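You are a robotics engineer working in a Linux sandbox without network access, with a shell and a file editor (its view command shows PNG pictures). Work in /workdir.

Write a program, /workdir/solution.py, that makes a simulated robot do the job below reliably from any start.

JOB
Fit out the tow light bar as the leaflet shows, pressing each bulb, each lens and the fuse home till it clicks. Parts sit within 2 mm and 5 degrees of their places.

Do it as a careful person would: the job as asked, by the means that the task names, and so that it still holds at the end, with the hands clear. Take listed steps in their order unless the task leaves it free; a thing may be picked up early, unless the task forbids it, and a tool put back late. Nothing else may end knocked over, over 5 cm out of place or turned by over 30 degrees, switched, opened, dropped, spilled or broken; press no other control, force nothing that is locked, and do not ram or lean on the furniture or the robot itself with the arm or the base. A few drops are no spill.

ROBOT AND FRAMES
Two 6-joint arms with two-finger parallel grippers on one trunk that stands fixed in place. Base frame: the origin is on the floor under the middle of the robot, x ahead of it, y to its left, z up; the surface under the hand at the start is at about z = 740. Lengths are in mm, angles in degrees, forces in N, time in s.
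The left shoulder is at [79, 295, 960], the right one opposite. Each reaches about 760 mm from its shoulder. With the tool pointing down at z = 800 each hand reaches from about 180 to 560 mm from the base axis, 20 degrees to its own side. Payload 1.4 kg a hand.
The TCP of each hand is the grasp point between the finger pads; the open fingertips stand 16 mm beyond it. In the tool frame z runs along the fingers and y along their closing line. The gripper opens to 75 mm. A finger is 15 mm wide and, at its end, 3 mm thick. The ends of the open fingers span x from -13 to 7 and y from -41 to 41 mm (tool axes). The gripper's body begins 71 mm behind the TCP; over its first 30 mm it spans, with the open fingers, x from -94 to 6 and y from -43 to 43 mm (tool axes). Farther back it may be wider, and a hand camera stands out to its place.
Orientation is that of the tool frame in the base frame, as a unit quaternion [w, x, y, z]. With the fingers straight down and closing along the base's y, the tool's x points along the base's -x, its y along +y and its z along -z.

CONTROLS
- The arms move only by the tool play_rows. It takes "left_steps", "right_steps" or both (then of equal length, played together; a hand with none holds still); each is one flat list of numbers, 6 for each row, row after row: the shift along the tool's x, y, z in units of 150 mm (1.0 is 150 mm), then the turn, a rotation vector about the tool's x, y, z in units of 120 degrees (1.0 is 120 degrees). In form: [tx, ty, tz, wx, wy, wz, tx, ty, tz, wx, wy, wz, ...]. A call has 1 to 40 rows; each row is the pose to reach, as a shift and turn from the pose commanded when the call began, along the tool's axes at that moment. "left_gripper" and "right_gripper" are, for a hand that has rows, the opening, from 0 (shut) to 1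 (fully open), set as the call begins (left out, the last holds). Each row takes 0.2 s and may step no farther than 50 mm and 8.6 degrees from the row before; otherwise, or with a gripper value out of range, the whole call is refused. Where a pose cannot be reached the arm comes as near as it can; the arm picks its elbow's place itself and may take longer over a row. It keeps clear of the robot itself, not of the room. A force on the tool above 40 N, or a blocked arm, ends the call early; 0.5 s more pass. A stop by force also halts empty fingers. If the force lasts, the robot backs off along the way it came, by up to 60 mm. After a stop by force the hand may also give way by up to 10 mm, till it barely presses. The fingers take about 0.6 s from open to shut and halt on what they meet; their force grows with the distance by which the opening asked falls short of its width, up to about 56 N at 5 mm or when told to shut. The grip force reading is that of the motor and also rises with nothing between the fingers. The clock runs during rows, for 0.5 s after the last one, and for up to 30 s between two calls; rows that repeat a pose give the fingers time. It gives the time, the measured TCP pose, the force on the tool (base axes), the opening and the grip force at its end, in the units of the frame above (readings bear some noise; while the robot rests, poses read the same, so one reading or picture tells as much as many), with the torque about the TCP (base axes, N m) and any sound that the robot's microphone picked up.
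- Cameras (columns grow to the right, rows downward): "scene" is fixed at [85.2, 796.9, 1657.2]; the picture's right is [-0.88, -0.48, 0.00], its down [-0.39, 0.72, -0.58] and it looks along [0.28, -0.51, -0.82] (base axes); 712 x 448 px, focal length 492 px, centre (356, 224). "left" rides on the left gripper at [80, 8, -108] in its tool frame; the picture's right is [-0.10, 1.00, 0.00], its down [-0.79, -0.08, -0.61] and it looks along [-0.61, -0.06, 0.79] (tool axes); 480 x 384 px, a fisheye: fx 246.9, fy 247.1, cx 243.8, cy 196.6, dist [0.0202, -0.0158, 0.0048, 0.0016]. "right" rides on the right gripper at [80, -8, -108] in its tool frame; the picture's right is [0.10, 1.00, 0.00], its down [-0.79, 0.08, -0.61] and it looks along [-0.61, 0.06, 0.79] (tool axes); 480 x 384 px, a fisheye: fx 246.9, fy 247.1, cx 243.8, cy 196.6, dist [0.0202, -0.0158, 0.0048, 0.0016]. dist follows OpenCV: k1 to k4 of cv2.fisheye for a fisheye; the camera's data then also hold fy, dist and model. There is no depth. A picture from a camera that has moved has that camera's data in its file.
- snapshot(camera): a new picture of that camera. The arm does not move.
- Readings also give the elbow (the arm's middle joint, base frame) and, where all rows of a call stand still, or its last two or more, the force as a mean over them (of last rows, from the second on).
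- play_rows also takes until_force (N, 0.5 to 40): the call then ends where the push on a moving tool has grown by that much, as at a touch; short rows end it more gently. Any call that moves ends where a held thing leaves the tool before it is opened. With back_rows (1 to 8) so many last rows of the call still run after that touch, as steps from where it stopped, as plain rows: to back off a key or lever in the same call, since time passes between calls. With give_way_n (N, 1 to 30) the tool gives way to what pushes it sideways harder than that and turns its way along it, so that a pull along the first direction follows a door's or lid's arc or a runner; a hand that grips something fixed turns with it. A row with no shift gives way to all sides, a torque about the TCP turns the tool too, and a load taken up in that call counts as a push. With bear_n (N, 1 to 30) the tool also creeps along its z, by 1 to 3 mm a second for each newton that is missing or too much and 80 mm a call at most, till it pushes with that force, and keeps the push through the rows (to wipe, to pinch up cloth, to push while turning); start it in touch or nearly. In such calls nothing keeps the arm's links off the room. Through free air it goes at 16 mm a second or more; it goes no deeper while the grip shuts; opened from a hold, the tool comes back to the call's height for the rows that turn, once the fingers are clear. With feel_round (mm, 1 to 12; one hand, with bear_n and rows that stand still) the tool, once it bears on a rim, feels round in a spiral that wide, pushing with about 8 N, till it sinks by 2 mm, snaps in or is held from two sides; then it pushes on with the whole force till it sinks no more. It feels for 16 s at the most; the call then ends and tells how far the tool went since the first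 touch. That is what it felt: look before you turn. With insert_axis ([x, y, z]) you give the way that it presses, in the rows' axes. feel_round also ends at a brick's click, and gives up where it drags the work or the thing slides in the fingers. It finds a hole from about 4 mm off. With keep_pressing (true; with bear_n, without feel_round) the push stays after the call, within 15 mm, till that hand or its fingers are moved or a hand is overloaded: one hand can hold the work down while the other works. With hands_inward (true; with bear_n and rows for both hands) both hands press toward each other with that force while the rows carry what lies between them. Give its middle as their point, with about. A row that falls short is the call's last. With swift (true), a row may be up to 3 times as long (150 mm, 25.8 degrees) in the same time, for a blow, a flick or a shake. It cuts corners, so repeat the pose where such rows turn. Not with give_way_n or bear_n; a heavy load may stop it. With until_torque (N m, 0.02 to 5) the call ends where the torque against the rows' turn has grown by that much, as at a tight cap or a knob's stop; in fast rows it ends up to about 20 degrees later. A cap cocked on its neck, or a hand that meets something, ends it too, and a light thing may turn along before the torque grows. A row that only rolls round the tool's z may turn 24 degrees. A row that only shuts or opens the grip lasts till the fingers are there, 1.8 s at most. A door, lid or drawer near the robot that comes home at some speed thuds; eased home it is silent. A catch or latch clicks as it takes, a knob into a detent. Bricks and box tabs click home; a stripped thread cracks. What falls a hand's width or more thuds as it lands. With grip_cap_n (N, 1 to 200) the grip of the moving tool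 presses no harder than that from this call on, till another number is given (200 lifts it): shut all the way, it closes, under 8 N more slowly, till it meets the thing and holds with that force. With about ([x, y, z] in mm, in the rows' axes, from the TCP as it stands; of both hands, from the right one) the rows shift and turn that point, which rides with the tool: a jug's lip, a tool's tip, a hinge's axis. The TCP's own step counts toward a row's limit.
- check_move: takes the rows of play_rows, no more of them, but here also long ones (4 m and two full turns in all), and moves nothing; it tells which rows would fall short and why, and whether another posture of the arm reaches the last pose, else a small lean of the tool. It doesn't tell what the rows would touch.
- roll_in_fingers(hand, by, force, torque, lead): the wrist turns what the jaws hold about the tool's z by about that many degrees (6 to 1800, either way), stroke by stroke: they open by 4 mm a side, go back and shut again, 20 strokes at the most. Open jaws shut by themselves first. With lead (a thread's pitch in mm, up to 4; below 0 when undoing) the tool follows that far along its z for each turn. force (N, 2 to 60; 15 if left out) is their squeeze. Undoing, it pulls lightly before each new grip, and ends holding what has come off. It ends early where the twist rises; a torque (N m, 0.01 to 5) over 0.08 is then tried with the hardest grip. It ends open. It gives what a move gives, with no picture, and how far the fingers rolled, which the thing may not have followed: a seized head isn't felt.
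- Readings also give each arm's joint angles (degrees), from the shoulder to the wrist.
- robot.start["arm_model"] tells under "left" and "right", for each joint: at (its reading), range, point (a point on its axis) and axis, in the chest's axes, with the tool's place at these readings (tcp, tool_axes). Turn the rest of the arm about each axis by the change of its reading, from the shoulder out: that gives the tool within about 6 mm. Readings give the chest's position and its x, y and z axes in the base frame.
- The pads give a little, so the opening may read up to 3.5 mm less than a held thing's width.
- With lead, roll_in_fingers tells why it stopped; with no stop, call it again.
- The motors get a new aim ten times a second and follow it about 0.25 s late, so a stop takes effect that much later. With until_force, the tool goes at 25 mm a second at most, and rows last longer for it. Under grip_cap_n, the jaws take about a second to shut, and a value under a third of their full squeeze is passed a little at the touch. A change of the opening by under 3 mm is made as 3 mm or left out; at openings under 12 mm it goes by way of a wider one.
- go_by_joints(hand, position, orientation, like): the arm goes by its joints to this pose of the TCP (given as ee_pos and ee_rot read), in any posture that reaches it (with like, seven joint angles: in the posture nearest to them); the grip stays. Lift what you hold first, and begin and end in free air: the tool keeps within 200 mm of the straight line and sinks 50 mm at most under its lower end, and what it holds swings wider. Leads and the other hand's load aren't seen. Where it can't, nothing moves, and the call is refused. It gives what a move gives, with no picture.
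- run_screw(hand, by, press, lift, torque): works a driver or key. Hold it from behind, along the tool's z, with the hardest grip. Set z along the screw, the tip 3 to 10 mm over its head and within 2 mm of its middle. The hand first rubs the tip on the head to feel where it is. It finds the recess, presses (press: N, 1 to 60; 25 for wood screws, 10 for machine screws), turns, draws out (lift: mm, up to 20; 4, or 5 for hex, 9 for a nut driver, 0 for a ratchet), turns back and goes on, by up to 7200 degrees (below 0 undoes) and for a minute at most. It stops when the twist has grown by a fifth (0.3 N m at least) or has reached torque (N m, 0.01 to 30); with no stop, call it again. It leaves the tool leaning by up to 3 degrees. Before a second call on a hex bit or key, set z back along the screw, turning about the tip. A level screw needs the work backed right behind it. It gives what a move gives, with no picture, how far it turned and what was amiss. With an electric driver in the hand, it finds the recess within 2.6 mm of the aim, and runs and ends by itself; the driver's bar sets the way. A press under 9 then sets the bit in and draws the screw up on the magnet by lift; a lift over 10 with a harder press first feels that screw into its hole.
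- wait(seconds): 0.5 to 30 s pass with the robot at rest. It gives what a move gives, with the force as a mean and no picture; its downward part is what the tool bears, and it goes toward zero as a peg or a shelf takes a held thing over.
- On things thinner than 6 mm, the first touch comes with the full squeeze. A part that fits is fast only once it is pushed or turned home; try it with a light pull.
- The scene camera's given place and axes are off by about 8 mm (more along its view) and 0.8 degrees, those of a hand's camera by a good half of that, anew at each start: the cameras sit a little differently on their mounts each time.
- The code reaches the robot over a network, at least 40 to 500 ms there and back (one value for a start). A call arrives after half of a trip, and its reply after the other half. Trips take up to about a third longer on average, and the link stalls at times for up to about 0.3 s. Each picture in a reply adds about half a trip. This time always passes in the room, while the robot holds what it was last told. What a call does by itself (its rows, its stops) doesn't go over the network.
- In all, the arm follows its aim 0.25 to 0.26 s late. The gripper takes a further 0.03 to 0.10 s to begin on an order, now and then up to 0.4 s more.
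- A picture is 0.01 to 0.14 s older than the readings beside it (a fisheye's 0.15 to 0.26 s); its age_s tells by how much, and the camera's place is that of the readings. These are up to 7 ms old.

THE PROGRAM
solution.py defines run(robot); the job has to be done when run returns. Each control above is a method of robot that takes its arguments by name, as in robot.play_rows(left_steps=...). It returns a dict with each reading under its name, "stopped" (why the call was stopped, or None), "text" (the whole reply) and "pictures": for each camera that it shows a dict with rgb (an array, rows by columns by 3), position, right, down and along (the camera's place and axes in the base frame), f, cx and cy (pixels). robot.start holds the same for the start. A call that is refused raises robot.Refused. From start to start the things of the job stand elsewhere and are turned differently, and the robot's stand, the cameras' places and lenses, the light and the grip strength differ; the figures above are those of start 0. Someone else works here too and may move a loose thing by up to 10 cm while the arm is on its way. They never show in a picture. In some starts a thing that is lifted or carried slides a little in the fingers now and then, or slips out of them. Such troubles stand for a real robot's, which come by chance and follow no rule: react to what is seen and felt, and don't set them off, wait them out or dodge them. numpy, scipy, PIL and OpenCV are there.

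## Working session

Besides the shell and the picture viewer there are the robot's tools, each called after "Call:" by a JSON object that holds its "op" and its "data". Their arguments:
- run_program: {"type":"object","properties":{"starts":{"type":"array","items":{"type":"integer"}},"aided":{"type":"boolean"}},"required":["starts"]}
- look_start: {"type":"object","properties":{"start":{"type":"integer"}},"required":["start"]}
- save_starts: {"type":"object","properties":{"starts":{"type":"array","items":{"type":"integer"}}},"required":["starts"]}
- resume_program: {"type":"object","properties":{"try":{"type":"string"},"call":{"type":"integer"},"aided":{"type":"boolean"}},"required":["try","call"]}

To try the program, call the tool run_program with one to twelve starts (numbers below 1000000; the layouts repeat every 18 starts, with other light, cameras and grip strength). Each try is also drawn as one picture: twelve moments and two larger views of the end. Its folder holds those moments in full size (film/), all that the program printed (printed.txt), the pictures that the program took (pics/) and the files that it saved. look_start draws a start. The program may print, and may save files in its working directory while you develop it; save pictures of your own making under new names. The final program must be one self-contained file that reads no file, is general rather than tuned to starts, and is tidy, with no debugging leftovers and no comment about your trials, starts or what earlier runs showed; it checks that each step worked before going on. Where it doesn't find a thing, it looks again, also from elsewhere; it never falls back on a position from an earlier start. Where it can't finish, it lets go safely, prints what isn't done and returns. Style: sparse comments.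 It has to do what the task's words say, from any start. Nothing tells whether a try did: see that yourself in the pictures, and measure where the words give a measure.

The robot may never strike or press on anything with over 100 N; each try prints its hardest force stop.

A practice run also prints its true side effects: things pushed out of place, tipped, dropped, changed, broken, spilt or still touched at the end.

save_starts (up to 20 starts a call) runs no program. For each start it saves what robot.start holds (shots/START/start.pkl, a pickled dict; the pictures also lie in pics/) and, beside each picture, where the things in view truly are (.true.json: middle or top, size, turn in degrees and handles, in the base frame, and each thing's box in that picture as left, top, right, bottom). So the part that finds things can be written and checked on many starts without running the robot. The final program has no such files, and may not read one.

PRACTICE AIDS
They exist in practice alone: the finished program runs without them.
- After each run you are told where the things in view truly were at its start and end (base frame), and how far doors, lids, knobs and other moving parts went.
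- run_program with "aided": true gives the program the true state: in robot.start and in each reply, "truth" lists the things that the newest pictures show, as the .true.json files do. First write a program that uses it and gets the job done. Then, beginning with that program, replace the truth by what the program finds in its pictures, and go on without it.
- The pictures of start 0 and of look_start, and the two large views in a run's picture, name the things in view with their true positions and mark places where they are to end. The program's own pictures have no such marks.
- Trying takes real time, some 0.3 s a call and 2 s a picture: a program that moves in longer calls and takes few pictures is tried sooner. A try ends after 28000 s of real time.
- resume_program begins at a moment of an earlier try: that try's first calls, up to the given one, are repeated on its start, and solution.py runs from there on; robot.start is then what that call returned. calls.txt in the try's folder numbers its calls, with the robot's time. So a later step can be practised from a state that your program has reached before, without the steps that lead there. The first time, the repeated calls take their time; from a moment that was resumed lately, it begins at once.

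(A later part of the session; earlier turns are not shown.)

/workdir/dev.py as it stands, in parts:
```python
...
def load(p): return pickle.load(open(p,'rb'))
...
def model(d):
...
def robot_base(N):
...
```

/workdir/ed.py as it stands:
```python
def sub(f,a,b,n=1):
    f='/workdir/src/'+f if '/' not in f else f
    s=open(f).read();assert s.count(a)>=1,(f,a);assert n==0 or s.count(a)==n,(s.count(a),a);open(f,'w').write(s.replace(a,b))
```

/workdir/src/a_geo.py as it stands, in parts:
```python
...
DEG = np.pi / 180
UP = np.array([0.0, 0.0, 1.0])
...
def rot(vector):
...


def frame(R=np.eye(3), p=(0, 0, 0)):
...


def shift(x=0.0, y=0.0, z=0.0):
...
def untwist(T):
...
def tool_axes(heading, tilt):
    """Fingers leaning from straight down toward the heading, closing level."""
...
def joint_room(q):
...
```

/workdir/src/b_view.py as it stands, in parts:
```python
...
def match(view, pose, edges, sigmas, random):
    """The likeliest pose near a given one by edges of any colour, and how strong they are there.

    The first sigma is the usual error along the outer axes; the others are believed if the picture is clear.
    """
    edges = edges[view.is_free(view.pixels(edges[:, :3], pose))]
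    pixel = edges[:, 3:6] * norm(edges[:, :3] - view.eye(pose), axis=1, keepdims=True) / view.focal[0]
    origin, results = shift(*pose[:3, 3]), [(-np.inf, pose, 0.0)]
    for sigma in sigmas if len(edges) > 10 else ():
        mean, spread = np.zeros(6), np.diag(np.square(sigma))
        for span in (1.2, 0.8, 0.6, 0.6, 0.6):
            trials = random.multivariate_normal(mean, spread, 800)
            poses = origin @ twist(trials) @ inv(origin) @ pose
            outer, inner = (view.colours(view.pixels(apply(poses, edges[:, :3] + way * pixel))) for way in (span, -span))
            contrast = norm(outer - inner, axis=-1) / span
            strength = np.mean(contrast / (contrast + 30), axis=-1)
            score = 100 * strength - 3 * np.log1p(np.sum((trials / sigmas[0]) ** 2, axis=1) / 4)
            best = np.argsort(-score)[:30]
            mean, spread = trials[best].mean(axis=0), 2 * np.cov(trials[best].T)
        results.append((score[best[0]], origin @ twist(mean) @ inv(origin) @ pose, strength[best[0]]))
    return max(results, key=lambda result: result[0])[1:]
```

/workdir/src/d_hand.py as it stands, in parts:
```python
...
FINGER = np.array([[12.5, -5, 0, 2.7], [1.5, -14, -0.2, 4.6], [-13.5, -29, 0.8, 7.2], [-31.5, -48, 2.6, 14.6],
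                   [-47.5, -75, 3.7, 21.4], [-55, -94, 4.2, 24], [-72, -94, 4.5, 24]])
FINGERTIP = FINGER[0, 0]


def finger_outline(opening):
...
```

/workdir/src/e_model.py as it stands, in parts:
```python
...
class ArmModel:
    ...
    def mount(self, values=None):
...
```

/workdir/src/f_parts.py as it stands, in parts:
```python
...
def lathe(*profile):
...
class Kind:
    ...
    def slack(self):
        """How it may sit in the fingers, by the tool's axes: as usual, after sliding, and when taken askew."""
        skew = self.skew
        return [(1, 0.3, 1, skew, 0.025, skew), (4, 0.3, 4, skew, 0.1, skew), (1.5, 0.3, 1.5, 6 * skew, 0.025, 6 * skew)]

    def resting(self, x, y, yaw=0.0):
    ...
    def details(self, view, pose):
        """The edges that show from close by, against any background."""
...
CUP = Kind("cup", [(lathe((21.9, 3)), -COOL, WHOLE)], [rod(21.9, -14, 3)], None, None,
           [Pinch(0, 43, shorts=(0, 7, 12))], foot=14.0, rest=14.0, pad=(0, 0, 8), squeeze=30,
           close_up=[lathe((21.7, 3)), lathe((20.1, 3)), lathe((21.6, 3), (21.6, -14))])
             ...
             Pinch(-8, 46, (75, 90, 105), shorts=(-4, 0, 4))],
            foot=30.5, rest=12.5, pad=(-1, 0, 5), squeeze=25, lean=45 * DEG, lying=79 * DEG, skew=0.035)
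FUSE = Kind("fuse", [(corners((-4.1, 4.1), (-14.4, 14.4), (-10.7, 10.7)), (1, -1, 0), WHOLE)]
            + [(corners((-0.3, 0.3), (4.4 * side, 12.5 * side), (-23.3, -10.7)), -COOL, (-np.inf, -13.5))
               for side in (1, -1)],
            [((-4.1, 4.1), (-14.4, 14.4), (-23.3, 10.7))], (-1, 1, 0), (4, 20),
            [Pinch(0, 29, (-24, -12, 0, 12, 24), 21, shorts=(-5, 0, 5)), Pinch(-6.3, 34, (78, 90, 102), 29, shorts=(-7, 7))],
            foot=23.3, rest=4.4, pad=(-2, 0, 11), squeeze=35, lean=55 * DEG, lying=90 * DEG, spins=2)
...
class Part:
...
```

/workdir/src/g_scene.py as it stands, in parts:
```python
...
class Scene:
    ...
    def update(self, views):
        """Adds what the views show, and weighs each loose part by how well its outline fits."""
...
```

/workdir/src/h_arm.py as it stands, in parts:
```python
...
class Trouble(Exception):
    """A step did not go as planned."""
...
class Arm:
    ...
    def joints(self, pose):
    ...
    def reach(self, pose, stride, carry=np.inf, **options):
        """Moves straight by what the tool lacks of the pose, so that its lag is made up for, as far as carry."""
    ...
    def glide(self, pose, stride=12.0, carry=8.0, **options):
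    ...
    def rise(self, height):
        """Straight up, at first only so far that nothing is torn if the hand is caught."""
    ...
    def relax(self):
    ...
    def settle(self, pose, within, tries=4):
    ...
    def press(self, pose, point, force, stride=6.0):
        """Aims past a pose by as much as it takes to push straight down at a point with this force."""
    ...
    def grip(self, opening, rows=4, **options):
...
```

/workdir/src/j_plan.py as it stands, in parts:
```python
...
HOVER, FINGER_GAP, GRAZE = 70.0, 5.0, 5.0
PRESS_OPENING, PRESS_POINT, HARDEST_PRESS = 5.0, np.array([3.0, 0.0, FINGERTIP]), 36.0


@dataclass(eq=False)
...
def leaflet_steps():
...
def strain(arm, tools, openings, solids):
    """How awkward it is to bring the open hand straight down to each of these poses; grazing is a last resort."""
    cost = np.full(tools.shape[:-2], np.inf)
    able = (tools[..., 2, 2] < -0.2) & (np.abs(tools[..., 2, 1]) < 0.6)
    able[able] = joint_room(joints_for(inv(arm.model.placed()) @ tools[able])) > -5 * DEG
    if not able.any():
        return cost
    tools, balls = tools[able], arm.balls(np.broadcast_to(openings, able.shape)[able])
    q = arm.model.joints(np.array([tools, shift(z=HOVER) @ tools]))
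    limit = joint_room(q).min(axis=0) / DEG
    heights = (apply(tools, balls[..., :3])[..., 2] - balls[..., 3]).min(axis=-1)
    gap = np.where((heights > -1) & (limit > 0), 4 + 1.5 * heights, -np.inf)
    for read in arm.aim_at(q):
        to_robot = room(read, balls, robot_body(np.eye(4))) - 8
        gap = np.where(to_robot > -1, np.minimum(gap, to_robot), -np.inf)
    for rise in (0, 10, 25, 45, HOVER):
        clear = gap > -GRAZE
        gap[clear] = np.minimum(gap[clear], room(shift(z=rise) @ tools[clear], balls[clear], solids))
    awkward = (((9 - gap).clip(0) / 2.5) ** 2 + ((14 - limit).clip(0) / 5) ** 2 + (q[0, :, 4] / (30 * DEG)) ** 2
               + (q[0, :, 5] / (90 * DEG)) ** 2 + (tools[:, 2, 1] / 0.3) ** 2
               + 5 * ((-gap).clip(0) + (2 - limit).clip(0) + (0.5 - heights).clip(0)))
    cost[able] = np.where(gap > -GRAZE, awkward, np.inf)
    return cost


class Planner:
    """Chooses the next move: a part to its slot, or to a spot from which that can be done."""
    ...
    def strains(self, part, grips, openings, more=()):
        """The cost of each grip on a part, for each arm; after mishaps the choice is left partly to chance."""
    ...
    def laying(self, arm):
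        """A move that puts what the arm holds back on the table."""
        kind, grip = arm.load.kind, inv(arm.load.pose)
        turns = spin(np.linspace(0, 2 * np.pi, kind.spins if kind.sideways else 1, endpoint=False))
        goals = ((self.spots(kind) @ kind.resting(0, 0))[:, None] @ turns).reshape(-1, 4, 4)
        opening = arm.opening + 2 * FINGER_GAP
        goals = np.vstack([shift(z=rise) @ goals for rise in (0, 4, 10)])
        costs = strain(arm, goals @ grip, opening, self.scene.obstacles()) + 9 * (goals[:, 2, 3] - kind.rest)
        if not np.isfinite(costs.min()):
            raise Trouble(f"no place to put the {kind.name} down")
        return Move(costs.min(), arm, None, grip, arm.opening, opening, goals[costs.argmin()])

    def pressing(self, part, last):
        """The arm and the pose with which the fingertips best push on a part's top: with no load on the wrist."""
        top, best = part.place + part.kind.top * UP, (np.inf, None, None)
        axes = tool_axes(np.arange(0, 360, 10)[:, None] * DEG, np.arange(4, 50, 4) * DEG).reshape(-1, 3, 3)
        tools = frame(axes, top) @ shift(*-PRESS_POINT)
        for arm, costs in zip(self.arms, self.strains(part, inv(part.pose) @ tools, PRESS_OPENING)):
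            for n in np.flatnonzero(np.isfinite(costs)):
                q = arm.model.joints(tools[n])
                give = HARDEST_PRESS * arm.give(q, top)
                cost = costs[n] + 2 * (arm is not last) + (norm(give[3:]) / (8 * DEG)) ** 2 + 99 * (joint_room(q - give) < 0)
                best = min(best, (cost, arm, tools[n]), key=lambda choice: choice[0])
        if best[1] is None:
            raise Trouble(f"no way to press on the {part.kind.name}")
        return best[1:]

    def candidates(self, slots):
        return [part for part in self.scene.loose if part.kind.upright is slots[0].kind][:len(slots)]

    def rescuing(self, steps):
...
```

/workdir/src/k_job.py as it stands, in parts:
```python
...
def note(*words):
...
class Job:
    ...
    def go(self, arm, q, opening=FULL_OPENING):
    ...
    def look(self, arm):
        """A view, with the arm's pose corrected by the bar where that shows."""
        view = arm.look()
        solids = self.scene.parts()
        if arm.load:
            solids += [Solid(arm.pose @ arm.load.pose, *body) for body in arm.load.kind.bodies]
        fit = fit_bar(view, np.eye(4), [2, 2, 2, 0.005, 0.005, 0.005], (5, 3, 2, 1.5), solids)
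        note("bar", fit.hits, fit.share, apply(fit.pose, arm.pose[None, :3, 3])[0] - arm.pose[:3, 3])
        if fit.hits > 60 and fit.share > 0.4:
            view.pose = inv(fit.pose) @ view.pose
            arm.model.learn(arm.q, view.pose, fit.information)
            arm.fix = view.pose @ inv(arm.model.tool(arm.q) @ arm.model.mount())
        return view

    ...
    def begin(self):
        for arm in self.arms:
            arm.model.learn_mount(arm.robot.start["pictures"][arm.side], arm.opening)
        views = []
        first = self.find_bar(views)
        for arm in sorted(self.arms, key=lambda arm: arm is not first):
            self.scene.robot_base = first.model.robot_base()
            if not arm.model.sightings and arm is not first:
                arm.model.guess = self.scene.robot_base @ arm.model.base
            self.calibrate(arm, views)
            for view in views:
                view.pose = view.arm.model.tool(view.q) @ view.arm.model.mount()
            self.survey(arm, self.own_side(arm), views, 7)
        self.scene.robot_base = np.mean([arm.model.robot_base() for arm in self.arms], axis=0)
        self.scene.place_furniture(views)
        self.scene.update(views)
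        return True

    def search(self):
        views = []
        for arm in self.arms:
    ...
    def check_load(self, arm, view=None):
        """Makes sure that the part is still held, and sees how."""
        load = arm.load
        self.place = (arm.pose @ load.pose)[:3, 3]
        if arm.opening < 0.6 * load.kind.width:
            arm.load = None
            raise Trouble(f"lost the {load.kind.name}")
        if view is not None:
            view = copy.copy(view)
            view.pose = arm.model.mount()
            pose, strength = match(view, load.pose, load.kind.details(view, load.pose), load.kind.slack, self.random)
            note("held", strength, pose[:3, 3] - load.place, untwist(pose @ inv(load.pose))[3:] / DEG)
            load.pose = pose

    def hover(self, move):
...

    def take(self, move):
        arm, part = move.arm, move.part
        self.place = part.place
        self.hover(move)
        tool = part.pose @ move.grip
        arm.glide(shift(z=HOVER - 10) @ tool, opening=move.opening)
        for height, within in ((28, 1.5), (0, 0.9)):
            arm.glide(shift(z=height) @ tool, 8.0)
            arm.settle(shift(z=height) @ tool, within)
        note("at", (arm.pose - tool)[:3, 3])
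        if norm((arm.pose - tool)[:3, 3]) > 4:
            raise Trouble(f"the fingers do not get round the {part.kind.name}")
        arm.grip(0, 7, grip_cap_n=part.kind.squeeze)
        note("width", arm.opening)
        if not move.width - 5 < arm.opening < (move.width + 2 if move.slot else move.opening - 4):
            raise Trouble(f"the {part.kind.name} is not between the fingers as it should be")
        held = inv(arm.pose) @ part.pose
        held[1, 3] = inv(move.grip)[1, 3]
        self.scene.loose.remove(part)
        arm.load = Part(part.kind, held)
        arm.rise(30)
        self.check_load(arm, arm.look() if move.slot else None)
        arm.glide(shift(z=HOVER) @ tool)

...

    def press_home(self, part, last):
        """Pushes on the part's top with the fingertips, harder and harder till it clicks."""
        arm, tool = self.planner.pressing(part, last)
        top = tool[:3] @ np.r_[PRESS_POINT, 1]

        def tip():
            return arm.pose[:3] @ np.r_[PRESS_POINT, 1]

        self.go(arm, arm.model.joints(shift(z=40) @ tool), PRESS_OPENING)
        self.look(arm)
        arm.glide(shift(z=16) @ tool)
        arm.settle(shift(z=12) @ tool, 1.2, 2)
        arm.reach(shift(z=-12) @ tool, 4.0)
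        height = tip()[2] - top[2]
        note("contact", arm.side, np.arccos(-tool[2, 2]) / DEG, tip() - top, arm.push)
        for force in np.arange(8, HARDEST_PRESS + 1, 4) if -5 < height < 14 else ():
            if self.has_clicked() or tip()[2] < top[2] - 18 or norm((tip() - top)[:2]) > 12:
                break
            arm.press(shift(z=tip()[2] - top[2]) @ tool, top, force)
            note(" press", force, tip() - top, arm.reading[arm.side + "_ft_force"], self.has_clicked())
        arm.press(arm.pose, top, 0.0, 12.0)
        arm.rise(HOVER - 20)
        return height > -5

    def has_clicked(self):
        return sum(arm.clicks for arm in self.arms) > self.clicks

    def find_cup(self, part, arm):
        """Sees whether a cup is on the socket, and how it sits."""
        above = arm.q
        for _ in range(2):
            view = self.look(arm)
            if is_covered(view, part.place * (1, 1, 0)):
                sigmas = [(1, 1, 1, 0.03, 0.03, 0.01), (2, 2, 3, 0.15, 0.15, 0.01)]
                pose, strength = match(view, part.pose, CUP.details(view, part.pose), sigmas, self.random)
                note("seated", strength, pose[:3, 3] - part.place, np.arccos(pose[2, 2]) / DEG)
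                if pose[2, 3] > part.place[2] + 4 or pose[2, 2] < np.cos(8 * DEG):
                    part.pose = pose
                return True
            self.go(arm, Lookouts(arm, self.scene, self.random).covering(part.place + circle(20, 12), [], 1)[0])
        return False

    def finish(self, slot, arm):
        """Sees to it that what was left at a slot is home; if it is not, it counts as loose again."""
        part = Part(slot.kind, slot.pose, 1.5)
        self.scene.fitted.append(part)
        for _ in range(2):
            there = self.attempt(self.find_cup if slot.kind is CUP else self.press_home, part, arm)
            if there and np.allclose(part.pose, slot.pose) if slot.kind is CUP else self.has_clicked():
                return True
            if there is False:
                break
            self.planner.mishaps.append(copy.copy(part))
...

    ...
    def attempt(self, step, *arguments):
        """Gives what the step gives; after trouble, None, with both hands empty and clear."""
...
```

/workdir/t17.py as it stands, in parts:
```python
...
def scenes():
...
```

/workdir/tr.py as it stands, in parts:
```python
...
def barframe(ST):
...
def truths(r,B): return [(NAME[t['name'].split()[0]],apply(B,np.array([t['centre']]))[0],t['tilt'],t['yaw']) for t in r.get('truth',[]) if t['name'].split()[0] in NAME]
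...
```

```bash
cd /workdir && for s in 18 19 20 23 25 29 30; do echo "== $s"; awk '/MOVE fuse/{f=1} f' runs/021_start$s/log.txt | grep -v " bar \| hover \| take \| at \| width " | cut -c1-130 | head -42; done
```

```text
== 18
1151 MOVE fuse [-208.4 -180.0 4.0] right 6.04 fuse 63.00
1163 held 0.55 [-0.8 0.1 -0.4] [-0.1 0.1 0.1]
1168 held 0.71 [-0.0 0.0 0.4] [-0.1 -0.0 0.1]
1171  step [0.0 0.0] [-0.7 -0.3 52.5] [-0.1 -0.2 -0.6]
1172  step [0.0 0.0] [-0.3 -0.1 49.4] [-2.0 -1.0 0.7]
1173  step [-0.3 -0.1] [-0.1 -0.1 48.2] [-3.5 -0.5 1.9]
1174  step [-0.1 -0.1] [-0.1 -0.5 47.0] [-3.9 -2.2 3.9]
1175  step [-0.1 -0.5] [0.2 -1.1 43.7] [-5.9 -1.7 5.2]
1175 end [0.2 -1.1 43.7] 5.20
1184 contact right 24.00 [4.1 0.6 4.6] 4.60
1185  press 8.00 [-2.7 -0.4 2.7] [0.0 0.1 9.2] False
1186  press 12.00 [-4.6 -1.6 0.2] [-0.1 0.2 11.6] False
1187  press 16.00 [-5.3 -0.8 -4.0] [-0.8 -0.5 15.5] True
== 19
764 MOVE fuse [39.6 -358.9 3.8] right 13.69 [-235.0 -180.0 4.4] 28.00
786 MOVE fuse [-237.0 -177.6 4.7] left 2.87 fuse 55.00
798 held 0.61 [-1.0 0.2 -0.1] [-0.0 -0.5 0.0]
802 held 0.71 [-0.2 -0.1 0.0] [0.1 -0.4 -0.2]
805  step [0.0 0.0] [0.6 -0.2 54.7] [0.1 0.1 0.4]
806  step [0.0 0.0] [0.9 -0.3 51.7] [-0.7 -0.6 0.8]
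807  step [0.0 0.0] [0.5 -0.5 48.9] [-0.1 -0.5 0.6]
808  step [0.5 -0.5] [-0.3 -0.5 45.6] [-0.9 0.8 1.9]
809  step [-0.3 -0.5] [-0.1 -0.3 45.3] [-3.5 1.3 4.8]
809 end [-0.1 -0.3 45.3] 4.80
819 contact left 12.00 [10.4 -2.8 3.8] 6.10
820  press 8.00 [6.3 -1.9 3.5] [0.7 -0.1 6.0] False
821  press 12.00 [-2.2 0.2 1.2] [0.1 -0.9 9.2] False
822  press 16.00 [-5.3 0.6 -1.1] [0.1 0.7 12.2] False
823  press 20.00 [-5.3 1.5 -2.4] [-0.4 0.0 16.0] False
824  press 24.00 [-5.7 1.0 -3.5] [-1.0 -0.1 21.0] False
825  press 28.00 [-7.0 2.2 -6.2] [-0.5 0.5 25.4] False
826  press 32.00 [-8.4 2.1 -10.2] [-0.8 -0.6 28.0] False
827  press 36.00 [-9.0 2.2 -13.3] [-0.4 -0.4 32.8] False
836 contact left 12.00 [1.6 -0.6 1.7] 7.40
837  press 8.00 [1.3 -0.1 1.1] [0.8 0.1 5.0] False
838  press 12.00 [0.9 -0.2 0.1] [0.4 0.1 8.2] False
839  press 16.00 [0.2 -1.1 -1.7] [-1.4 -0.7 11.8] False
840  press 20.00 [-0.1 -1.3 -3.3] [1.1 0.4 16.2] False
841  press 24.00 [0.4 -0.9 -6.9] [-1.0 -0.3 19.5] True
== 20
788 MOVE fuse [89.0 -161.1 3.7] right 13.15 [-195.0 -140.0 4.4] 28.00
811 MOVE fuse [-192.9 -138.5 4.4] right 3.19 fuse 71.00
820 held 0.54 [-0.2 -0.1 -0.0] [0.0 0.0 -0.0]
824 held 0.77 [1.4 -0.1 1.7] [-0.0 0.0 0.1]
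827  step [0.0 0.0] [0.3 -0.7 54.7] [0.5 -0.3 0.2]
828  step [0.0 0.0] [0.7 -0.1 50.7] [-0.1 0.6 -0.5]
829  step [0.0 0.0] [-0.0 0.9 45.9] [-0.4 -0.6 -0.8]
830  step [-0.0 0.9] [-0.4 0.1 43.5] [-2.2 0.0 1.9]
830 end [-0.4 0.1 43.5] 1.90
839 contact right 12.00 [4.5 1.1 4.3] 8.70
840  press 8.00 [-1.7 -0.5 3.2] [-0.8 -0.2 7.6] False
841  press 12.00 [-4.4 -0.9 1.7] [-1.3 -0.3 12.4] False
842  press 16.00 [-6.0 -1.4 0.6] [-0.3 -0.1 16.0] False
843  press 20.00 [-3.8 -1.5 -2.9] [0.8 -0.7 19.1] True
== 23
819 MOVE fuse [75.4 -142.0 4.2] right 16.44 [-235.0 -120.0 4.4] 28.00
839 MOVE fuse [-235.6 -119.4 4.4] right 3.09 fuse 67.00
851 held 0.60 [-1.2 -0.2 -0.3] [0.1 -0.1 -0.2]
855 held 0.75 [-0.3 0.1 0.1] [-0.0 -0.1 0.0]
859  step [0.0 0.0] [0.5 0.2 53.3] [-0.1 -0.2 -0.9]
860  step [0.0 0.0] [-0.3 -0.1 49.4] [-0.4 -0.2 -0.4]
861  step [-0.3 -0.1] [0.6 -1.1 47.0] [-1.0 0.2 1.1]
862  step [0.6 -1.1] [0.7 -1.6 45.6] [-4.6 -0.1 3.0]
863  step [0.7 -1.6] [0.8 -0.4 44.7] [-5.4 0.1 4.7]
863 end [0.8 -0.4 44.7] 4.70
872 contact right 12.00 [12.3 -0.1 3.9] 5.70
880 contact right 12.00 [0.7 -0.4 1.8] 6.90
881  press 8.00 [0.0 0.2 1.6] [-0.3 -0.3 7.5] False
882  press 12.00 [-0.5 -0.7 1.4] [-0.5 0.2 11.8] False
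883  press 16.00 [-0.9 -0.2 1.2] [0.4 0.4 15.6] False
884  press 20.00 [-1.3 -0.0 1.3] [-1.0 0.1 20.1] False
885  press 24.00 [-3.5 1.3 -0.1] [-1.0 -0.1 25.0] False
886  press 28.00 [-4.9 0.5 -4.2] [-0.9 -0.1 28.2] False
887  press 32.00 [-5.3 0.5 -4.9] [-1.4 -0.1 33.5] False
888 TROUBLE right arm: stopped in row 5 (right hand): the arm was blocked (hand on something outside); the commanded pose is now t
892 TROUBLE fuse is not home None
898 MOVE fuse [0.0 -244.8 64.3] right 15.97 fuse 11.00
904 TROUBLE the fuse is not between the fingers as it should be
913 contact right 12.00 [1.6 -0.2 -9.6] 0.00
921 contact right 12.00 [-0.2 -0.4 -12.3] 1.00
924 TROUBLE fuse is not home False
940 MOVE fuse [0.0 -244.8 64.3] right 27.20 fuse 47.00
946 TROUBLE the fuse is not between the fingers as it should be
957 contact right 16.00 [0.7 0.9 -10.7] 0.10
965 contact right 16.00 [0.8 0.5 -10.4] 0.10
968 TROUBLE fuse is not home False
984 MOVE fuse [0.0 -244.8 64.3] right 48.44 fuse 15.00
991 TROUBLE the fuse is not between the fingers as it should be
1002 contact right 16.00 [1.5 0.4 -9.5] -0.10
1010 contact right 16.00 [-0.3 -0.5 -10.8] 0.90
1013 TROUBLE fuse is not home False
1029 MOVE fuse [0.0 -244.8 64.3] right 64.55 fuse 59.00
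1036 TROUBLE the fuse is not between the fingers as it should be
1046 contact right 20.00 [1.6 -0.3 -9.7] 0.10
1055 contact right 12.00 [1.1 -0.3 -8.7] 1.60
1058 TROUBLE fuse is not home False
1074 MOVE fuse [0.0 -244.8 64.3] right 81.74 [-235.0 -120.0 4.4] 20.00
== 25
902 MOVE fuse [-197.5 34.1 3.5] left 12.43 [-235.0 -60.0 4.4] 4.00
931 MOVE fuse [-235.0 -60.0 4.4] right 2.98 fuse 67.00
942 held 0.61 [-0.2 0.1 -0.3] [-0.1 0.2 0.1]
946 held 0.74 [0.1 0.0 0.1] [-0.0 0.1 -0.0]
949  step [0.0 0.0] [1.2 -0.4 54.4] [-0.8 -0.6 1.2]
950  step [0.0 0.0] [-1.1 -0.9 50.1] [-0.5 0.9 -0.1]
951  step [-1.1 -0.9] [-0.1 -0.7 48.4] [-2.4 -0.3 2.5]
952  step [-0.1 -0.7] [-0.2 -0.3 46.7] [-5.8 0.2 3.8]
953  step [-0.2 -0.3] [-0.4 -0.4 44.2] [-4.2 0.2 2.6]
953 end [-0.4 -0.4 44.2] 2.60
962 contact right 12.00 [9.2 0.5 3.6] 7.20
963  press 8.00 [-0.7 1.0 2.7] [0.9 0.1 7.1] False
964  press 12.00 [-3.0 0.7 1.1] [-0.3 -0.5 11.9] False
965  press 16.00 [-4.3 0.6 0.3] [-0.7 1.7 16.3] False
966  press 20.00 [-2.3 0.5 -3.6] [0.8 0.7 16.9] True
== 29
1121 MOVE fuse [-162.4 15.4 4.1] right 13.18 [-275.0 0.0 4.4] 4.00
1143 MOVE fuse [-275.9 -2.8 4.4] right 11.87 [-255.0 100.0 4.4] 4.00
1166 MOVE fuse [-256.5 99.5 4.7] right 3.03 fuse 71.00
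1176 held 0.64 [0.2 0.0 0.0] [-0.0 -0.0 0.1]
1181 held 0.77 [-0.2 0.1 0.2] [-0.0 -0.0 0.1]
1186  step [0.0 0.0] [0.1 0.2 53.1] [0.5 0.6 0.4]
1187  step [0.0 0.0] [-0.3 -0.3 49.0] [-0.3 -0.5 1.3]
1188  step [-0.3 -0.3] [-0.2 -0.2 47.7] [-3.1 0.1 2.4]
1189  step [-0.2 -0.2] [-0.1 0.1 46.5] [-5.6 1.3 4.3]
1190 held 0.51 [0.1 0.1 0.0] [-0.0 0.2 0.1]
1190 end [-0.2 0.1 46.4] 4.30
1199 contact right 12.00 [11.0 -1.1 4.0] 6.90
1200  press 8.00 [8.9 -1.5 3.8] [1.8 -0.2 6.1] False
1201  press 12.00 [8.5 -1.0 3.3] [1.3 0.1 11.2] False
1202  press 16.00 [8.1 -1.1 2.7] [0.6 -1.0 14.3] False
1203  press 20.00 [7.8 -0.7 2.1] [0.7 -0.1 20.3] False
1204  press 24.00 [6.2 -0.4 0.7] [0.8 -0.3 23.7] False
1205  press 28.00 [4.8 -0.3 -1.4] [0.2 0.5 25.7] False
1206  press 32.00 [3.2 -0.1 -5.3] [-0.7 -0.5 29.5] False
1207  press 36.00 [2.9 0.3 -5.8] [0.8 0.2 36.1] False
1215 contact right 12.00 [2.6 0.7 3.8] 8.30
1216  press 8.00 [-0.7 1.3 3.5] [0.4 0.1 7.9] False
1217  press 12.00 [-6.5 1.7 1.4] [-0.7 0.0 11.9] False
1218  press 16.00 [-8.9 2.1 0.3] [-1.4 0.1 16.4] False
1219  press 20.00 [-9.3 2.2 -0.2] [-0.2 0.6 20.5] False
1220  press 24.00 [-10.9 2.6 -1.5] [-1.0 -0.3 24.4] False
1221  press 28.00 [-13.0 2.9 -5.0] [-1.7 1.4 28.1] False
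1224 TROUBLE fuse is not home True
1231 MOVE fuse [0.0 -244.8 64.3] right 15.88 fuse 35.00
1239 TROUBLE right arm: held back
1250 contact right 20.00 [2.7 -0.9 3.8] 6.20
1251  press 8.00 [1.0 -0.1 2.9] [-0.4 -0.1 8.1] False
1252  press 12.00 [0.2 -0.0 2.2] [-0.5 1.1 13.0] False
1253  press 16.00 [-0.9 1.1 1.1] [-0.1 1.1 16.5] False
1254  press 20.00 [-1.6 1.1 -3.4] [0.2 0.3 18.5] True
== 30
793 MOVE fuse [-86.2 -353.1 4.4] right 5.51 fuse 71.00
804 held 0.67 [-0.5 -0.1 0.2] [-0.1 0.0 0.1]
809 held 0.75 [-0.6 0.1 0.4] [-0.0 -0.2 0.0]
813  step [0.0 0.0] [0.3 0.3 53.8] [0.2 0.1 0.5]
814  step [0.0 0.0] [0.2 0.1 50.0] [-0.3 0.9 1.0]
815  step [0.2 0.1] [-0.0 -0.1 47.4] [0.4 -0.5 0.5]
816  step [-0.0 -0.1] [0.4 0.0 46.0] [-4.5 -0.3 4.2]
817 held 0.53 [-0.1 -0.0 0.3] [-0.0 0.2 0.0]
817 end [0.6 0.0 46.0] 4.20
827 contact right 16.00 [19.1 3.8 3.8] 3.00
835 contact right 16.00 [1.2 0.4 -7.3] 1.90
838 TROUBLE fuse is not home False
844 MOVE fuse [0.0 -244.8 64.3] right 19.50 fuse 35.00
850 TROUBLE the fuse is not between the fingers as it should be
861 contact right 16.00 [-0.7 -1.1 -9.5] 1.50
869 contact right 16.00 [-0.5 -0.2 -10.2] 0.90
872 TROUBLE fuse is not home False
887 MOVE fuse [0.0 -244.8 64.3] right 37.82 fuse 39.00
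893 TROUBLE the fuse is not between the fingers as it should be
903 contact right 20.00 [-0.0 -0.4 -10.6] 0.70
911 contact right 24.00 [-0.3 -0.2 -11.5] 0.20
914 TROUBLE fuse is not home False
928 MOVE fuse [0.0 -244.8 64.3] right 46.28 fuse 15.00
935 TROUBLE the fuse is not between the fingers as it should be
945 contact right 20.00 [0.4 0.2 -9.8] -0.40
953 contact right 24.00 [0.1 0.3 -9.8] 0.50
956 TROUBLE fuse is not home False
970 MOVE fuse [0.0 -244.8 64.3] right 62.87 fuse 39.00
976 TROUBLE the fuse is not between the fingers as it should be
986 contact right 20.00 [0.2 -0.4 -11.1] 0.60
994 contact right 20.00 [0.6 -0.3 -9.5] -0.30
997 TROUBLE fuse is not home False
1013 MOVE fuse [0.0 -244.8 64.3] right 70.65 fuse 39.00
1019 TROUBLE the fuse is not between the fingers as it should be
1029 contact right 16.00 [-0.4 0.1 -9.4] 1.20
1037 contact right 16.00 [0.4 -0.4 -8.5] 0.20
1040 TROUBLE fuse is not home False
1057 MOVE fuse [0.0 -244.8 64.3] right 79.55 fuse 35.00
1063 TROUBLE the fuse is not between the fingers as it should be
1074 contact right 24.00 [0.2 -0.3 -11.2] -0.20
1082 contact right 20.00 [0.5 -0.5 -9.7] 1.10
1085 TROUBLE fuse is not home False
```

```bash
cd /workdir && cat tr.py; cat an32.py | head -50; ls
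```

```text
"""python tr.py RUN a b: per-call trace with the truth of the held/nearest part"""
from dev import *
np.set_printoptions(precision=1)
NAME={'reflector':'cup','push-in':'bulb','amber':'amber lens','red':'red lens','white':'white lens','green':'fuse'}
CZ={'cup':-5.5,'bulb':-7.7,'fuse':-6.3}
def barframe(ST):
    b=ST[max(ST)]['base'];p=-b[:3,3];return shift(-(510 if p[0]<535 else 560),-(round((p[1]-35)/50)*50+35),-741)
def truths(r,B): return [(NAME[t['name'].split()[0]],apply(B,np.array([t['centre']]))[0],t['tilt'],t['yaw']) for t in r.get('truth',[]) if t['name'].split()[0] in NAME]
def f(v): return '['+' '.join(f'{x:.1f}' for x in v)+']'
if __name__=='__main__':
  run=sys.argv[1];S,L=load(f'runs/{run}/calls.pkl');ST=load(f'runs/{run}/states.pkl');B=barframe(ST)
  notes={}
  for l in open(f'runs/{run}/log.txt'):
    if l.strip(): notes.setdefault(int(l.split()[0]),[]).append(l.split(None,1)[1].strip())
  for a,b in zip(sys.argv[2::2],sys.argv[3::2]):
   for k in range(int(a)-1,int(b)):
    n,kw,r=L[k];extra=' | '.join(x[:60] for x in notes.get(k+1,[]) if x.split()[0] not in('step','touch'))
    if n!='play_rows': print(k+1,n,extra);continue
    side='left' if 'left_steps' in kw else 'right';s=ST.get(k+1,ST[k])[side];ld=s['load'] or ST[k][side]['load'];T=truths(r,B)
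    c=(s['pose']@ld[1]@[0,0,CZ.get(ld[0],12.5),1])[:3] if ld else s['pose'][:3,3]
    T=[t for t in T if not ld or t[0]==ld[0]];t=min(T,key=lambda t:norm(t[1]-c)) if T else None
    o=np.array([0,0,0]) if abs(c[0])>25 else np.array([0,-245 if c[1]<-215 else round(c[1]/85)*85,0])
    tilt=f(untwist(s['pose']@ld[1])[3:5]/DEG) if ld and (s['pose']@ld[1])[2,2]>.7 else ''
    print(k+1,side[0],f(c-o),tilt,'true',*((t[0][:3] if not ld else '',f(t[1]-o).replace('.0',''),t[2]) if t else ()),'F',f(r[side+'_ft_force']),'w',r[side+'_grip_width'],'SNAP'*('heard' in r['text']),(r['stopped'] or '')[15:50],extra[:40] if not extra.startswith('press') else '')
    if k+1==int(b): print()
"""touches: est vs truth"""
from tr import *
run=sys.argv[1];S,L=load(f'runs/{run}/calls.pkl');ST=load(f'runs/{run}/states.pkl');B=barframe(ST);first=None
for l in open(f'runs/{run}/log.txt'):
    w=l.split()
    if len(w)<2 or not int(sys.argv[2])<=int(w[0])<=int(sys.argv[3]): continue
    k=int(w[0])
    def row(k):
        n,kw,r=L[k-1];side='left' if 'left_steps' in kw else 'right';s=ST[k][side];ld=s['load'];P=s['pose']@ld[1]
        c=(P@[0,0,CZ.get(ld[0],12.5),1])[:3];t=min([t for t in truths(r,B) if t[0]==ld[0]],key=lambda t:norm(t[1]-c));o=np.array([0,round(c[1]/85)*85,0])
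        return f"{k} est {f(c-o)} {f(untwist(P)[3:5]/DEG) if abs(np.arctan2(P[1,0],P[0,0]))<9 else ''} true {f(t[1]-o).replace('.0','')} {t[2]} F {f(r[side+'_ft_force'])}"
    if w[1]=='step' and first is None: first=row(k)
    if w[1]=='touch': print(w[2],w[3],first,'->',row(k));first=None
    if w[1] in('held','MOVE','bar'): print('     ',l.strip()[:80]) if len(sys.argv)>4 else 0
V3.pkl
V3b.pkl
an1.py
an10.py
an11.py
an12.py
an13.py
an14.py
an15.py
an16.py
an17.py
an18.py
an19.py
an2.py
an20.py
an21.py
an22.py
an23.py
an24.py
an25.py
an26.py
an27.py
an28.py
an29.py
an3.py
an30.py
an31.py
an32.py
an33.py
an34.py
an35.py
an36.py
an37.py
an38.py
an4.py
an5.py
an6.py
an7.py
an8.py
an9.py
b2.py
b3.py
bak
bench.py
body.pkl
build.py
cal.pkl
cam.py
cases.pkl
det.pkl
dev.py
devtail.py
ds.py
ed.py
fake.py
head.py
held.pkl
kin.py
maps.pkl
pics
pr.py
rp.py
runs
shots
sm.py
solution.py
src
start0
t1.py
t10.py
t11.py
t12.py
t13.py
t14.py
t15.py
t16.py
t17.py
t18.py
t19.py
t2.py
t20.py
t21.py
t3.py
t4.py
t5.py
t6.py
t7.py
t8.py
t9.py
tools.py
tr.py
v
world.py
x1.py
x2.py
x3.py
x4.py
x5.py
x6.py
x7.py
x_common.py
```

```bash
cd /workdir && cat > /tmp/e1.py <<'EOF'
from ed import sub
# bulb close-up, slack
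sub('f_parts.py','''        """How it may sit in the fingers, by the tool's axes: as usual, after sliding, and when taken askew."""
        skew = self.skew
        return [(1, 0.3, 1, skew, 0.025, skew), (4, 0.3, 4, skew, 0.1, skew), (1.5, 0.3, 1.5, 6 * skew, 0.025, 6 * skew)]
''','''        """How it may sit in the fingers, by the axes of SIGHT: as usual, after sliding, and when taken askew."""
        skew = self.skew
        slack = np.array([(1, 0.3, 1, skew, 0.025, skew), (4, 0.3, 4, skew, 0.1, skew),
                          (1.5, 0.3, 1.5, 6 * skew, 0.025, 6 * skew)])
        if self.sideways:   # the picture of a slim part tells little of its depth and pitch
            slack[:, 2:5] = 0.05, 0.002, 0.002
        return slack
''')
sub('f_parts.py','''squeeze=25, lean=45 * DEG, lying=79 * DEG, skew=0.035)''','''squeeze=25, lean=45 * DEG, lying=79 * DEG, skew=0.035,
            close_up=[lathe((6.6, -15), (7.4, -13), (8.3, -11), (9.4, -9), (10.6, -7), (11.6, -4.8), (12.2, -2), (12.25, 2),
                            (12.05, 6), (11.5, 8), (10.6, 10), (9.1, 12), (5.5, 14.4), (1.5, 15.4)),
                      lathe((6.9, -30.5), (6.9, -15))])''')
sub('d_hand.py','''FINGERTIP = FINGER[0, 0]
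''','''FINGERTIP = FINGER[0, 0]
SIGHT = frame(rot([0, -35 * DEG, 0]))   # its z runs from the camera to the fingertips
''')
sub('k_job.py','''            view = copy.copy(view)
            view.pose = arm.model.mount()
            pose, strength = match(view, load.pose, load.kind.details(view, load.pose), load.kind.slack, self.random)
            note("held", strength, pose[:3, 3] - load.place, untwist(pose @ inv(load.pose))[3:] / DEG)
            load.pose = pose
''','''            view, pose = copy.copy(view), inv(SIGHT) @ load.pose
            view.pose = inv(SIGHT) @ arm.model.mount()
            pose = SIGHT @ match(view, pose, load.kind.details(view, pose), load.kind.slack, self.random)
            note("held", pose[:3, 3] - load.place, untwist(pose @ inv(load.pose))[3:] / DEG)
            load.pose = pose
''')
sub('k_job.py','''pose, strength = match(view, part.pose, CUP.details(view, part.pose), sigmas, self.random)
                note("seated", strength, ''','''pose = match(view, part.pose, CUP.details(view, part.pose), sigmas, self.random)
                note("seated", ''')
sub('b_view.py','''by edges of any colour, and how strong they are there.''','''by edges of any colour.''')
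sub('b_view.py','''[(-np.inf, pose, 0.0)]''','''[(-np.inf, pose)]''')
sub('b_view.py','''inv(origin) @ pose, strength[best[0]]))
    return max(results, key=lambda result: result[0])[1:]''','''inv(origin) @ pose))
    return max(results, key=lambda result: result[0])[1]''')
sub('k_job.py','fit.hits > 60 and','fit.hits > 40 and')
sub('j_plan.py','for rise in (0, 4, 10)])','for rise in (0, 4, 10, 20, 30)])')
sub('j_plan.py','''               + (q[0, :, 5] / (90 * DEG)) ** 2 + (tools[:, 2, 1] / 0.3) ** 2
''','''               + (q[0, :, 5] / (90 * DEG)) ** 2 + (tools[:, 2, 1] / 0.3) ** 2
               + ((q[..., 2].max(axis=0) / DEG + 35).clip(0) / 6) ** 2
''')
sub('k_job.py','''        self.scene.update(views)
        return True
''','''        self.scene.update(views)
        if any(len(self.planner.candidates(slots)) < len(slots) for slots in self.steps):
            self.search()
        return True
''')
# pressing
a=open('src/j_plan.py').read()
i=a.index('    def pressing(');j=a.index('    def candidates(')
a=a[:i]+'''    def pressing(self, part, last):
        """The arm and the pose with which the fingers best push on a part: with no load on the wrist."""
        depth, opening, headings = (HOLD_DEPTH, HOLD_OPENING, (90, 270)) if part.kind is FUSE else (0, PRESS_OPENING, range(0, 360, 10))
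        top, best = part.place + (part.kind.top - depth) * UP, (np.inf, None, None)
        axes = tool_axes(np.array(headings)[:, None] * DEG, np.arange(4, 50, 4) * DEG).reshape(-1, 3, 3)
        tools = frame(axes, top) @ shift(*-PRESS_POINT)
        for arm, costs in zip(self.arms, self.strains(part, inv(part.pose) @ tools, opening)):
            for n in np.flatnonzero(np.isfinite(costs)):
                q = arm.model.joints(tools[n])
                give = HARDEST_PRESS * arm.give(q, top)
                cost = costs[n] + 2 * (arm is not last) + (norm(give[3:]) / (8 * DEG)) ** 2 + 99 * (joint_room(q - give) < 0)
                best = min(best, (cost, arm, tools[n]), key=lambda choice: choice[0])
        if best[1] is None:
            raise Trouble(f"no way to press on the {part.kind.name}")
        note("pressing", best[0], best[1].side, best[1].model.joints(best[2]) / DEG)
        return best[1:]

'''+a[j:]
a=a.replace('''np.array([3.0, 0.0, FINGERTIP]), 36.0
''','''np.array([3.0, 0.0, FINGERTIP]), 36.0
HOLD_OPENING, HOLD_DEPTH = 28.0, 9.0
''')
open('src/j_plan.py','w').write(a)
a=open('src/k_job.py').read()
i=a.index('    def press_home(');j=a.index('    def has_clicked(')
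a=a[:i]+'''    def bear_down(self, arm, tool):
        """Pushes straight down from a pose, harder and harder till something clicks."""
        point = tool[:3] @ np.r_[PRESS_POINT, 1]
        for force in np.arange(8, HARDEST_PRESS + 1, 4):
            gap = arm.pose[:3] @ np.r_[PRESS_POINT, 1] - point
            if self.has_clicked() or gap[2] < -18 or norm(gap[:2]) > 12:
                break
            arm.press(shift(z=gap[2]) @ tool, point, force)
            note(" press", force, arm.pose[:3] @ np.r_[PRESS_POINT, 1] - point, arm.reading[arm.side + "_ft_force"], self.has_clicked())
        arm.press(arm.pose, point, 0.0, 12.0)

    def press_top(self, part, last):
        """Presses a bulb or lens home with the fingertips. Tells whether it was there."""
        arm, tool = self.planner.pressing(part, last)
        self.go(arm, arm.model.joints(shift(z=40) @ tool), PRESS_OPENING)
        self.look(arm)
        arm.glide(shift(z=16) @ tool)
        arm.settle(shift(z=12) @ tool, 1.2, 2)
        arm.reach(shift(z=-12) @ tool, 4.0)
        height = float((arm.pose - tool)[2] @ np.r_[PRESS_POINT, 1])
        note("contact", arm.side, np.arccos(-tool[2, 2]) / DEG, (arm.pose - tool)[:3] @ np.r_[PRESS_POINT, 1], arm.push)
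        if -5 < height < 14:
            self.bear_down(arm, tool)
        arm.relax()
        arm.rise(HOVER - 20)
        return height > -5

    def press_held(self, part, last):
        """Takes the fuse anew from above, so that it cannot tip, and presses it home. Tells whether it was there."""
        arm, tool = self.planner.pressing(part, last)
        self.go(arm, arm.model.joints(shift(z=50) @ tool), HOLD_OPENING)
        self.look(arm)
        self.descend(arm, tool)
        arm.grip(0, 7, grip_cap_n=part.kind.squeeze)
        there = arm.opening > 3
        note("contact", arm.side, np.arccos(-tool[2, 2]) / DEG, (arm.pose - tool)[:3] @ np.r_[PRESS_POINT, 1], arm.opening)
        if there:
            self.bear_down(arm, tool)
        arm.grip(HOLD_OPENING)
        arm.rise(HOVER - 20)
        return there

'''+a[j:]
a=a.replace('''        for height, within in ((28, 1.5), (0, 0.9)):
            arm.glide(shift(z=height) @ tool, 8.0)
            arm.settle(shift(z=height) @ tool, within)
        note("at", (arm.pose - tool)[:3, 3])
        if norm((arm.pose - tool)[:3, 3]) > 4:
            raise Trouble(f"the fingers do not get round the {part.kind.name}")
''','''        self.descend(arm, tool)
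''')
a=a.replace('''    def take(self, move):''','''    def descend(self, arm, tool):
        for height, within in ((28, 1.5), (0, 0.9)):
            arm.glide(shift(z=height) @ tool, 8.0)
            arm.settle(shift(z=height) @ tool, within)
        note("at", (arm.pose - tool)[:3, 3])
        if norm((arm.pose - tool)[:3, 3]) > 4:
            raise Trouble("the fingers do not get round the part")

    def take(self, move):''')
a=a.replace('''            there = self.attempt(self.find_cup if slot.kind is CUP else self.press_home, part, arm)
''','''            there = self.attempt({CUP: self.find_cup, FUSE: self.press_held}.get(slot.kind, self.press_top), part, arm)
''')
open('src/k_job.py','w').write(a)
EOF
python /tmp/e1.py && python build.py && cat t17.py && cat dev.py && cat world.py | head -60; for s in 23 30; do python - <<EOF
from tr import *
S,L=load('runs/021_start$s/calls.pkl');ST=load('runs/021_start$s/states.pkl');B=barframe(ST)
T=[t for n,kw,r in L for t in truths(r,B) if t[0]=='fuse'];print(T[-1])
EOF
done
```

```text
1866 lines
"""offline planner over all known layouts; args: layouts"""
from world import *
import t16
def scenes():
    out={}
    for r in t16.M:
        arms,sc=t16.setup(r)
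        for a in arms:
            a.outward=1 if a.side=='left' else -1
        out[int(r.split('start')[1])]=lambda r=r:t16.setup(r)
    for r in sorted(glob.glob('runs/01[89]_*')+glob.glob('runs/02*_*')):
        n=int(r.split('start')[1])%18
        if n not in out or r[5:8]=='018': out[n]=lambda r=r:rebuild(r[5:])
    return out
def play(arms,sc,verbose=True):
    pl=Planner(arms,sc,np.random.default_rng(0));out=[];steps=leaflet_steps();worst=0
    for n in range(45):
        steps=[s for s in steps if s]
        if not steps: break
        m=pl.next_move(steps)
        if not np.isfinite(m.cost):
            kind=steps[0][0].kind;out.append(f'STUCK {kind.name} {[p.place.round() for p in sc.loose if p.kind is kind]}');steps=steps[1:];continue
        out.append(f"{m.part.kind.name[0]}{m.arm.side[0].upper()}{'' if m.slot else '>'}{m.cost:.0f}"+(f'@{m.part.place[:2].round()}' if m.cost>24 else ''))
        m.part.pose=m.goal
        if m.slot:
            steps[0].remove(m.slot);sc.loose.remove(m.part);sc.fitted.append(m.part)
            if m.part.kind is not CUP:
                m.part.pose=m.slot.pose;a,T=pl.pressing(m.part,m.arm);q=a.model.joints(T);g=20*a.give(q,T[:3,3]+12*T[:3,2])
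                out[-1]+=f"p{a.side[0] if a is not m.arm else ''}{np.arccos(-T[2,2])/DEG:.0f}/{norm(g[3:])/DEG:.0f}"
    return out
if __name__=='__main__':
    SC=scenes()
    for n in sorted(SC):
        if sys.argv[1:] and str(n) not in sys.argv[1:]: continue
        t=time.time();out=play(*SC[n]());print(n,round(time.time()-t),'s',' '.join(out),flush=True)
import glob,pickle,time,sys
from tools import *
for f in sorted(glob.glob('/workdir/src/[a-y]_*.py')): exec(compile(open(f).read(),f,'exec'))
np.set_printoptions(linewidth=220,suppress=True,precision=2)
def load(p): return pickle.load(open(p,'rb'))
def canvas(v,s=2): 
    return cv2.resize(v.rgb[...,::-1].clip(0,255).astype(np.uint8),None,fx=s,fy=s,interpolation=cv2.INTER_CUBIC)
def dots(im,u,c,s=2,r=1):
    for p in u:
        if np.all(np.abs(p)<2000): cv2.circle(im,(int((p[0]+.5)*s*16-8),int((p[1]+.5)*s*16-8)),int(r*16),c,-1,cv2.LINE_AA,4)
def ortho(v,o,eu,ev,us,vs,res=.25,step=10,T=np.eye(4)):
    U,Vv=np.meshgrid(np.arange(us[0],us[1],res),np.arange(vs[0],vs[1],res))
    P=np.array(o,float)+U[...,None]*np.array(eu)+Vv[...,None]*np.array(ev)
    im=(255*(v.colours(v.pixels(P,T)).clip(0,255)/255)**.7).astype(np.uint8)[...,::-1].copy();ov=im.copy()
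    for u in range(-500,500,step):
        x=int(round((u-us[0])/res));y=int(round((u-vs[0])/res))
        if 0<=x<im.shape[1]: cv2.line(ov,(x,0),(x,im.shape[0]),(0,255,255),1);cv2.putText(im,str(u),(x+2,12),0,.35,(255,255,0))
        if 0<=y<im.shape[0]: cv2.line(ov,(0,y),(im.shape[1],y),(0,255,255),1);cv2.putText(im,str(u),(2,y-2),0,.35,(255,255,0))
    return cv2.addWeighted(im,.8,ov,.2,0)
def survey(run):
    N=load(f'runs/{run}/notes.pkl');V=[]
    for side,q,pic,tool,mount in N['views']:
        v=View(pic,tool@mount);cover_hand(v,tool,75);v.side=side;v.picture=pic;V.append(v)
    return N,V
def mosaic(V,z=0,res=1.,xs=(-520,420),ys=(-700,700)):
    X,Y=np.meshgrid(np.arange(xs[1],xs[0],-res),np.arange(ys[1],ys[0],-res),indexing='ij');P=np.stack([X,Y,0*X+z],-1)
    best=np.zeros(X.shape);im=np.zeros(X.shape+(3,))
    for v in V:
        u=v.pixels(P);d=v.pose[:3,3]-P;w=v.is_free(u)*d[...,2]**2/norm(d,axis=-1)**3
        m=w>best;im[m]=v.colours(u)[m];best=np.maximum(best,w)
    im=im.clip(0,255).astype(np.uint8)[...,::-1].copy()
    for x in range(-500,500,100):
        r=int((xs[1]-x)/res);cv2.line(im,(0,r),(12,r),(0,255,255));cv2.putText(im,str(x),(14,r+4),0,.4,(0,255,255))
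    for y in range(-700,700,100):
        c=int((ys[1]-y)/res);cv2.line(im,(c,0),(c,12),(0,255,255));cv2.putText(im,str(y),(c-12,24),0,.4,(0,255,255))
    return im
def true_parts(run,N):
    S=load(f'runs/{run}/calls.pkl')[0];out=[]
    for t in S['truth']:
        k={'reflector':'cup','push-in':'bulb','amber':'amber lens','red':'red lens','white':'white lens','green':'fuse'}.get(t['name'].split()[0])
        if k: out.append((k,apply(N['base'],np.array([t['centre']]))[0],t['yaw'],t['tilt']))
    return out
RUNS=sorted([p.split('/')[-2] for p in glob.glob('/workdir/runs/01[4-6]_*/notes.pkl')],key=lambda r:int(r.split('start')[1]))
def model(d):
    m=ArmModel.__new__(ArmModel);m.__dict__.update(d);return m
def robot_base(N):
    ms=[model(d) for d in N['models'].values()]
    return shift(*np.mean([(m.tool(q)-m.base@chain(q)[0])[:3,3] for m in ms for q,_,_ in m.sightings],axis=0))
COL={'cup':(255,255,0),'bulb':(255,0,255),'white lens':(255,0,0),'red lens':(0,255,0),'amber lens':(0,0,255),'fuse':(0,255,255)}
"""Rebuilds arms and scene from a run's states.pkl"""
from dev import *
K={k.name:k for k in KINDS}
def rebuild(run,call=None):
    S,L=load(f'runs/{run}/calls.pkl');ST=load(f'runs/{run}/states.pkl')
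    if call is None: call=min(k for k in ST if ST[k]['loose'])
    st=ST[call];arms=[]
    class R: start=S
    for side in('left','right'):
        a=Arm(R,side);a.model.values=st[side]['values'];a.model.guess=st[side]['guess']
        a.model.given_mount=inv(twist(a.model.values[18:]))@st[side]['mount'];arms.append(a)
    sc=Scene(st['base']);sc.rack,sc.leaflet=st['rack'],st['leaflet'];sc.loose=[Part(K[n],P.copy(),3) for n,P in st['loose']]
    return arms,sc
('fuse', array([  19., -242.,   51.]), 118, 82.0)
('fuse', array([  11., -245.,   62.]), 42, 91.0)
```

```bash
cd /workdir && python - <<'EOF'
from ed import sub
sub('k_job.py','''        arm.press(arm.pose, point, 0.0, 12.0)
''','')
sub('k_job.py','''            self.bear_down(arm, tool)
        arm.grip(HOLD_OPENING)''','''            self.bear_down(arm, tool)
        arm.relax()
        arm.grip(HOLD_OPENING)''')
EOF
cat > t22.py <<'EOF'
from t17 import *
import dev
SC=scenes()
for n in sorted(SC):
    arms,sc=SC[n]();steps=leaflet_steps();sc.loose=[]
    sc.fitted=[Part(s.kind,s.pose) for ss in steps for s in ss]
    dev.note=lambda *w:print(n,sc.robot_base[:2,3].round(),*w)
    try: Planner(arms,sc,np.random.default_rng(0)).pressing(sc.fitted[-1],arms[1])
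    except Trouble as t: print(n,t)
EOF
python t22.py
```

```text
0 [-560. -187.] pressing 10.549223793672484 right [ 16.16  29.97 -42.82 -59.32  44.98 -69.95]
1 [-510. -335.] pressing 2.6165651849132208 left [-25.94  37.39 -48.56 -69.85 -11.96  57.66]
2 [-511.  -34.] pressing 0.986776785964693 right [ 12.1   42.23 -58.27 -71.7   12.48 -77.91]
3 [-509.   13.] pressing 1.1500642334230742 right [  5.85  46.17 -65.09 -67.65  13.72 -84.89]
4 [-508.   67.] pressing 1.160203588168116 right [  0.08  45.59 -63.91 -70.49  11.24 -88.57]
5 [-508.   74.] pressing 5.457211542228337 right [ -1.97  38.96 -52.64 -81.   -12.44  86.28]
6 [-559.   15.] pressing 11.539265525882936 right [  1.66  32.35 -39.85 -80.27  22.53 -88.53]
7 [-511.   14.] pressing 1.253656638012249 right [  6.29  42.83 -59.53 -73.33  11.78 -83.8 ]
8 [-560. -135.] pressing 9.33524336834667 right [ 12.37  30.19 -41.55 -67.48  40.96 -75.2 ]
9 [-558.  -83.] pressing 8.70662561199068 right [  6.62  30.96 -41.34 -73.61  40.56 -80.96]
10 [-510. -137.] pressing 0.8478754745049125 right [ 23.53  37.8  -49.6  -70.49  13.31 -68.36]
11 [-513.  163.] pressing 1.5327852086620954 right [-12.71  39.96 -54.35 -74.37 -16.18  76.89]
12 [-514.  -32.] pressing 6.223897696176686 right [  6.44  36.68 -49.74 -80.67  25.84 -82.61]
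13 [-556.   15.] pressing 1.4939303432722981 right [  5.09  36.9  -47.46 -73.08  13.8  -82.01]
14 [-561.   12.] pressing 20.862747663351403 right [  1.75  31.2  -38.05 -81.77  23.29 -91.35]
15 [-510.   66.] pressing 1.4918523522715896 right [ -2.03  42.89 -59.81 -74.01 -12.7   88.33]
16 [-508.  268.] pressing 1.0527905449075607 right [-24.59  36.26 -47.01 -71.04 -16.29  68.08]
17 [-562.  217.] pressing 6.380317487027471 right [-11.13  32.45 -42.66 -70.01 -34.23  78.25]
```

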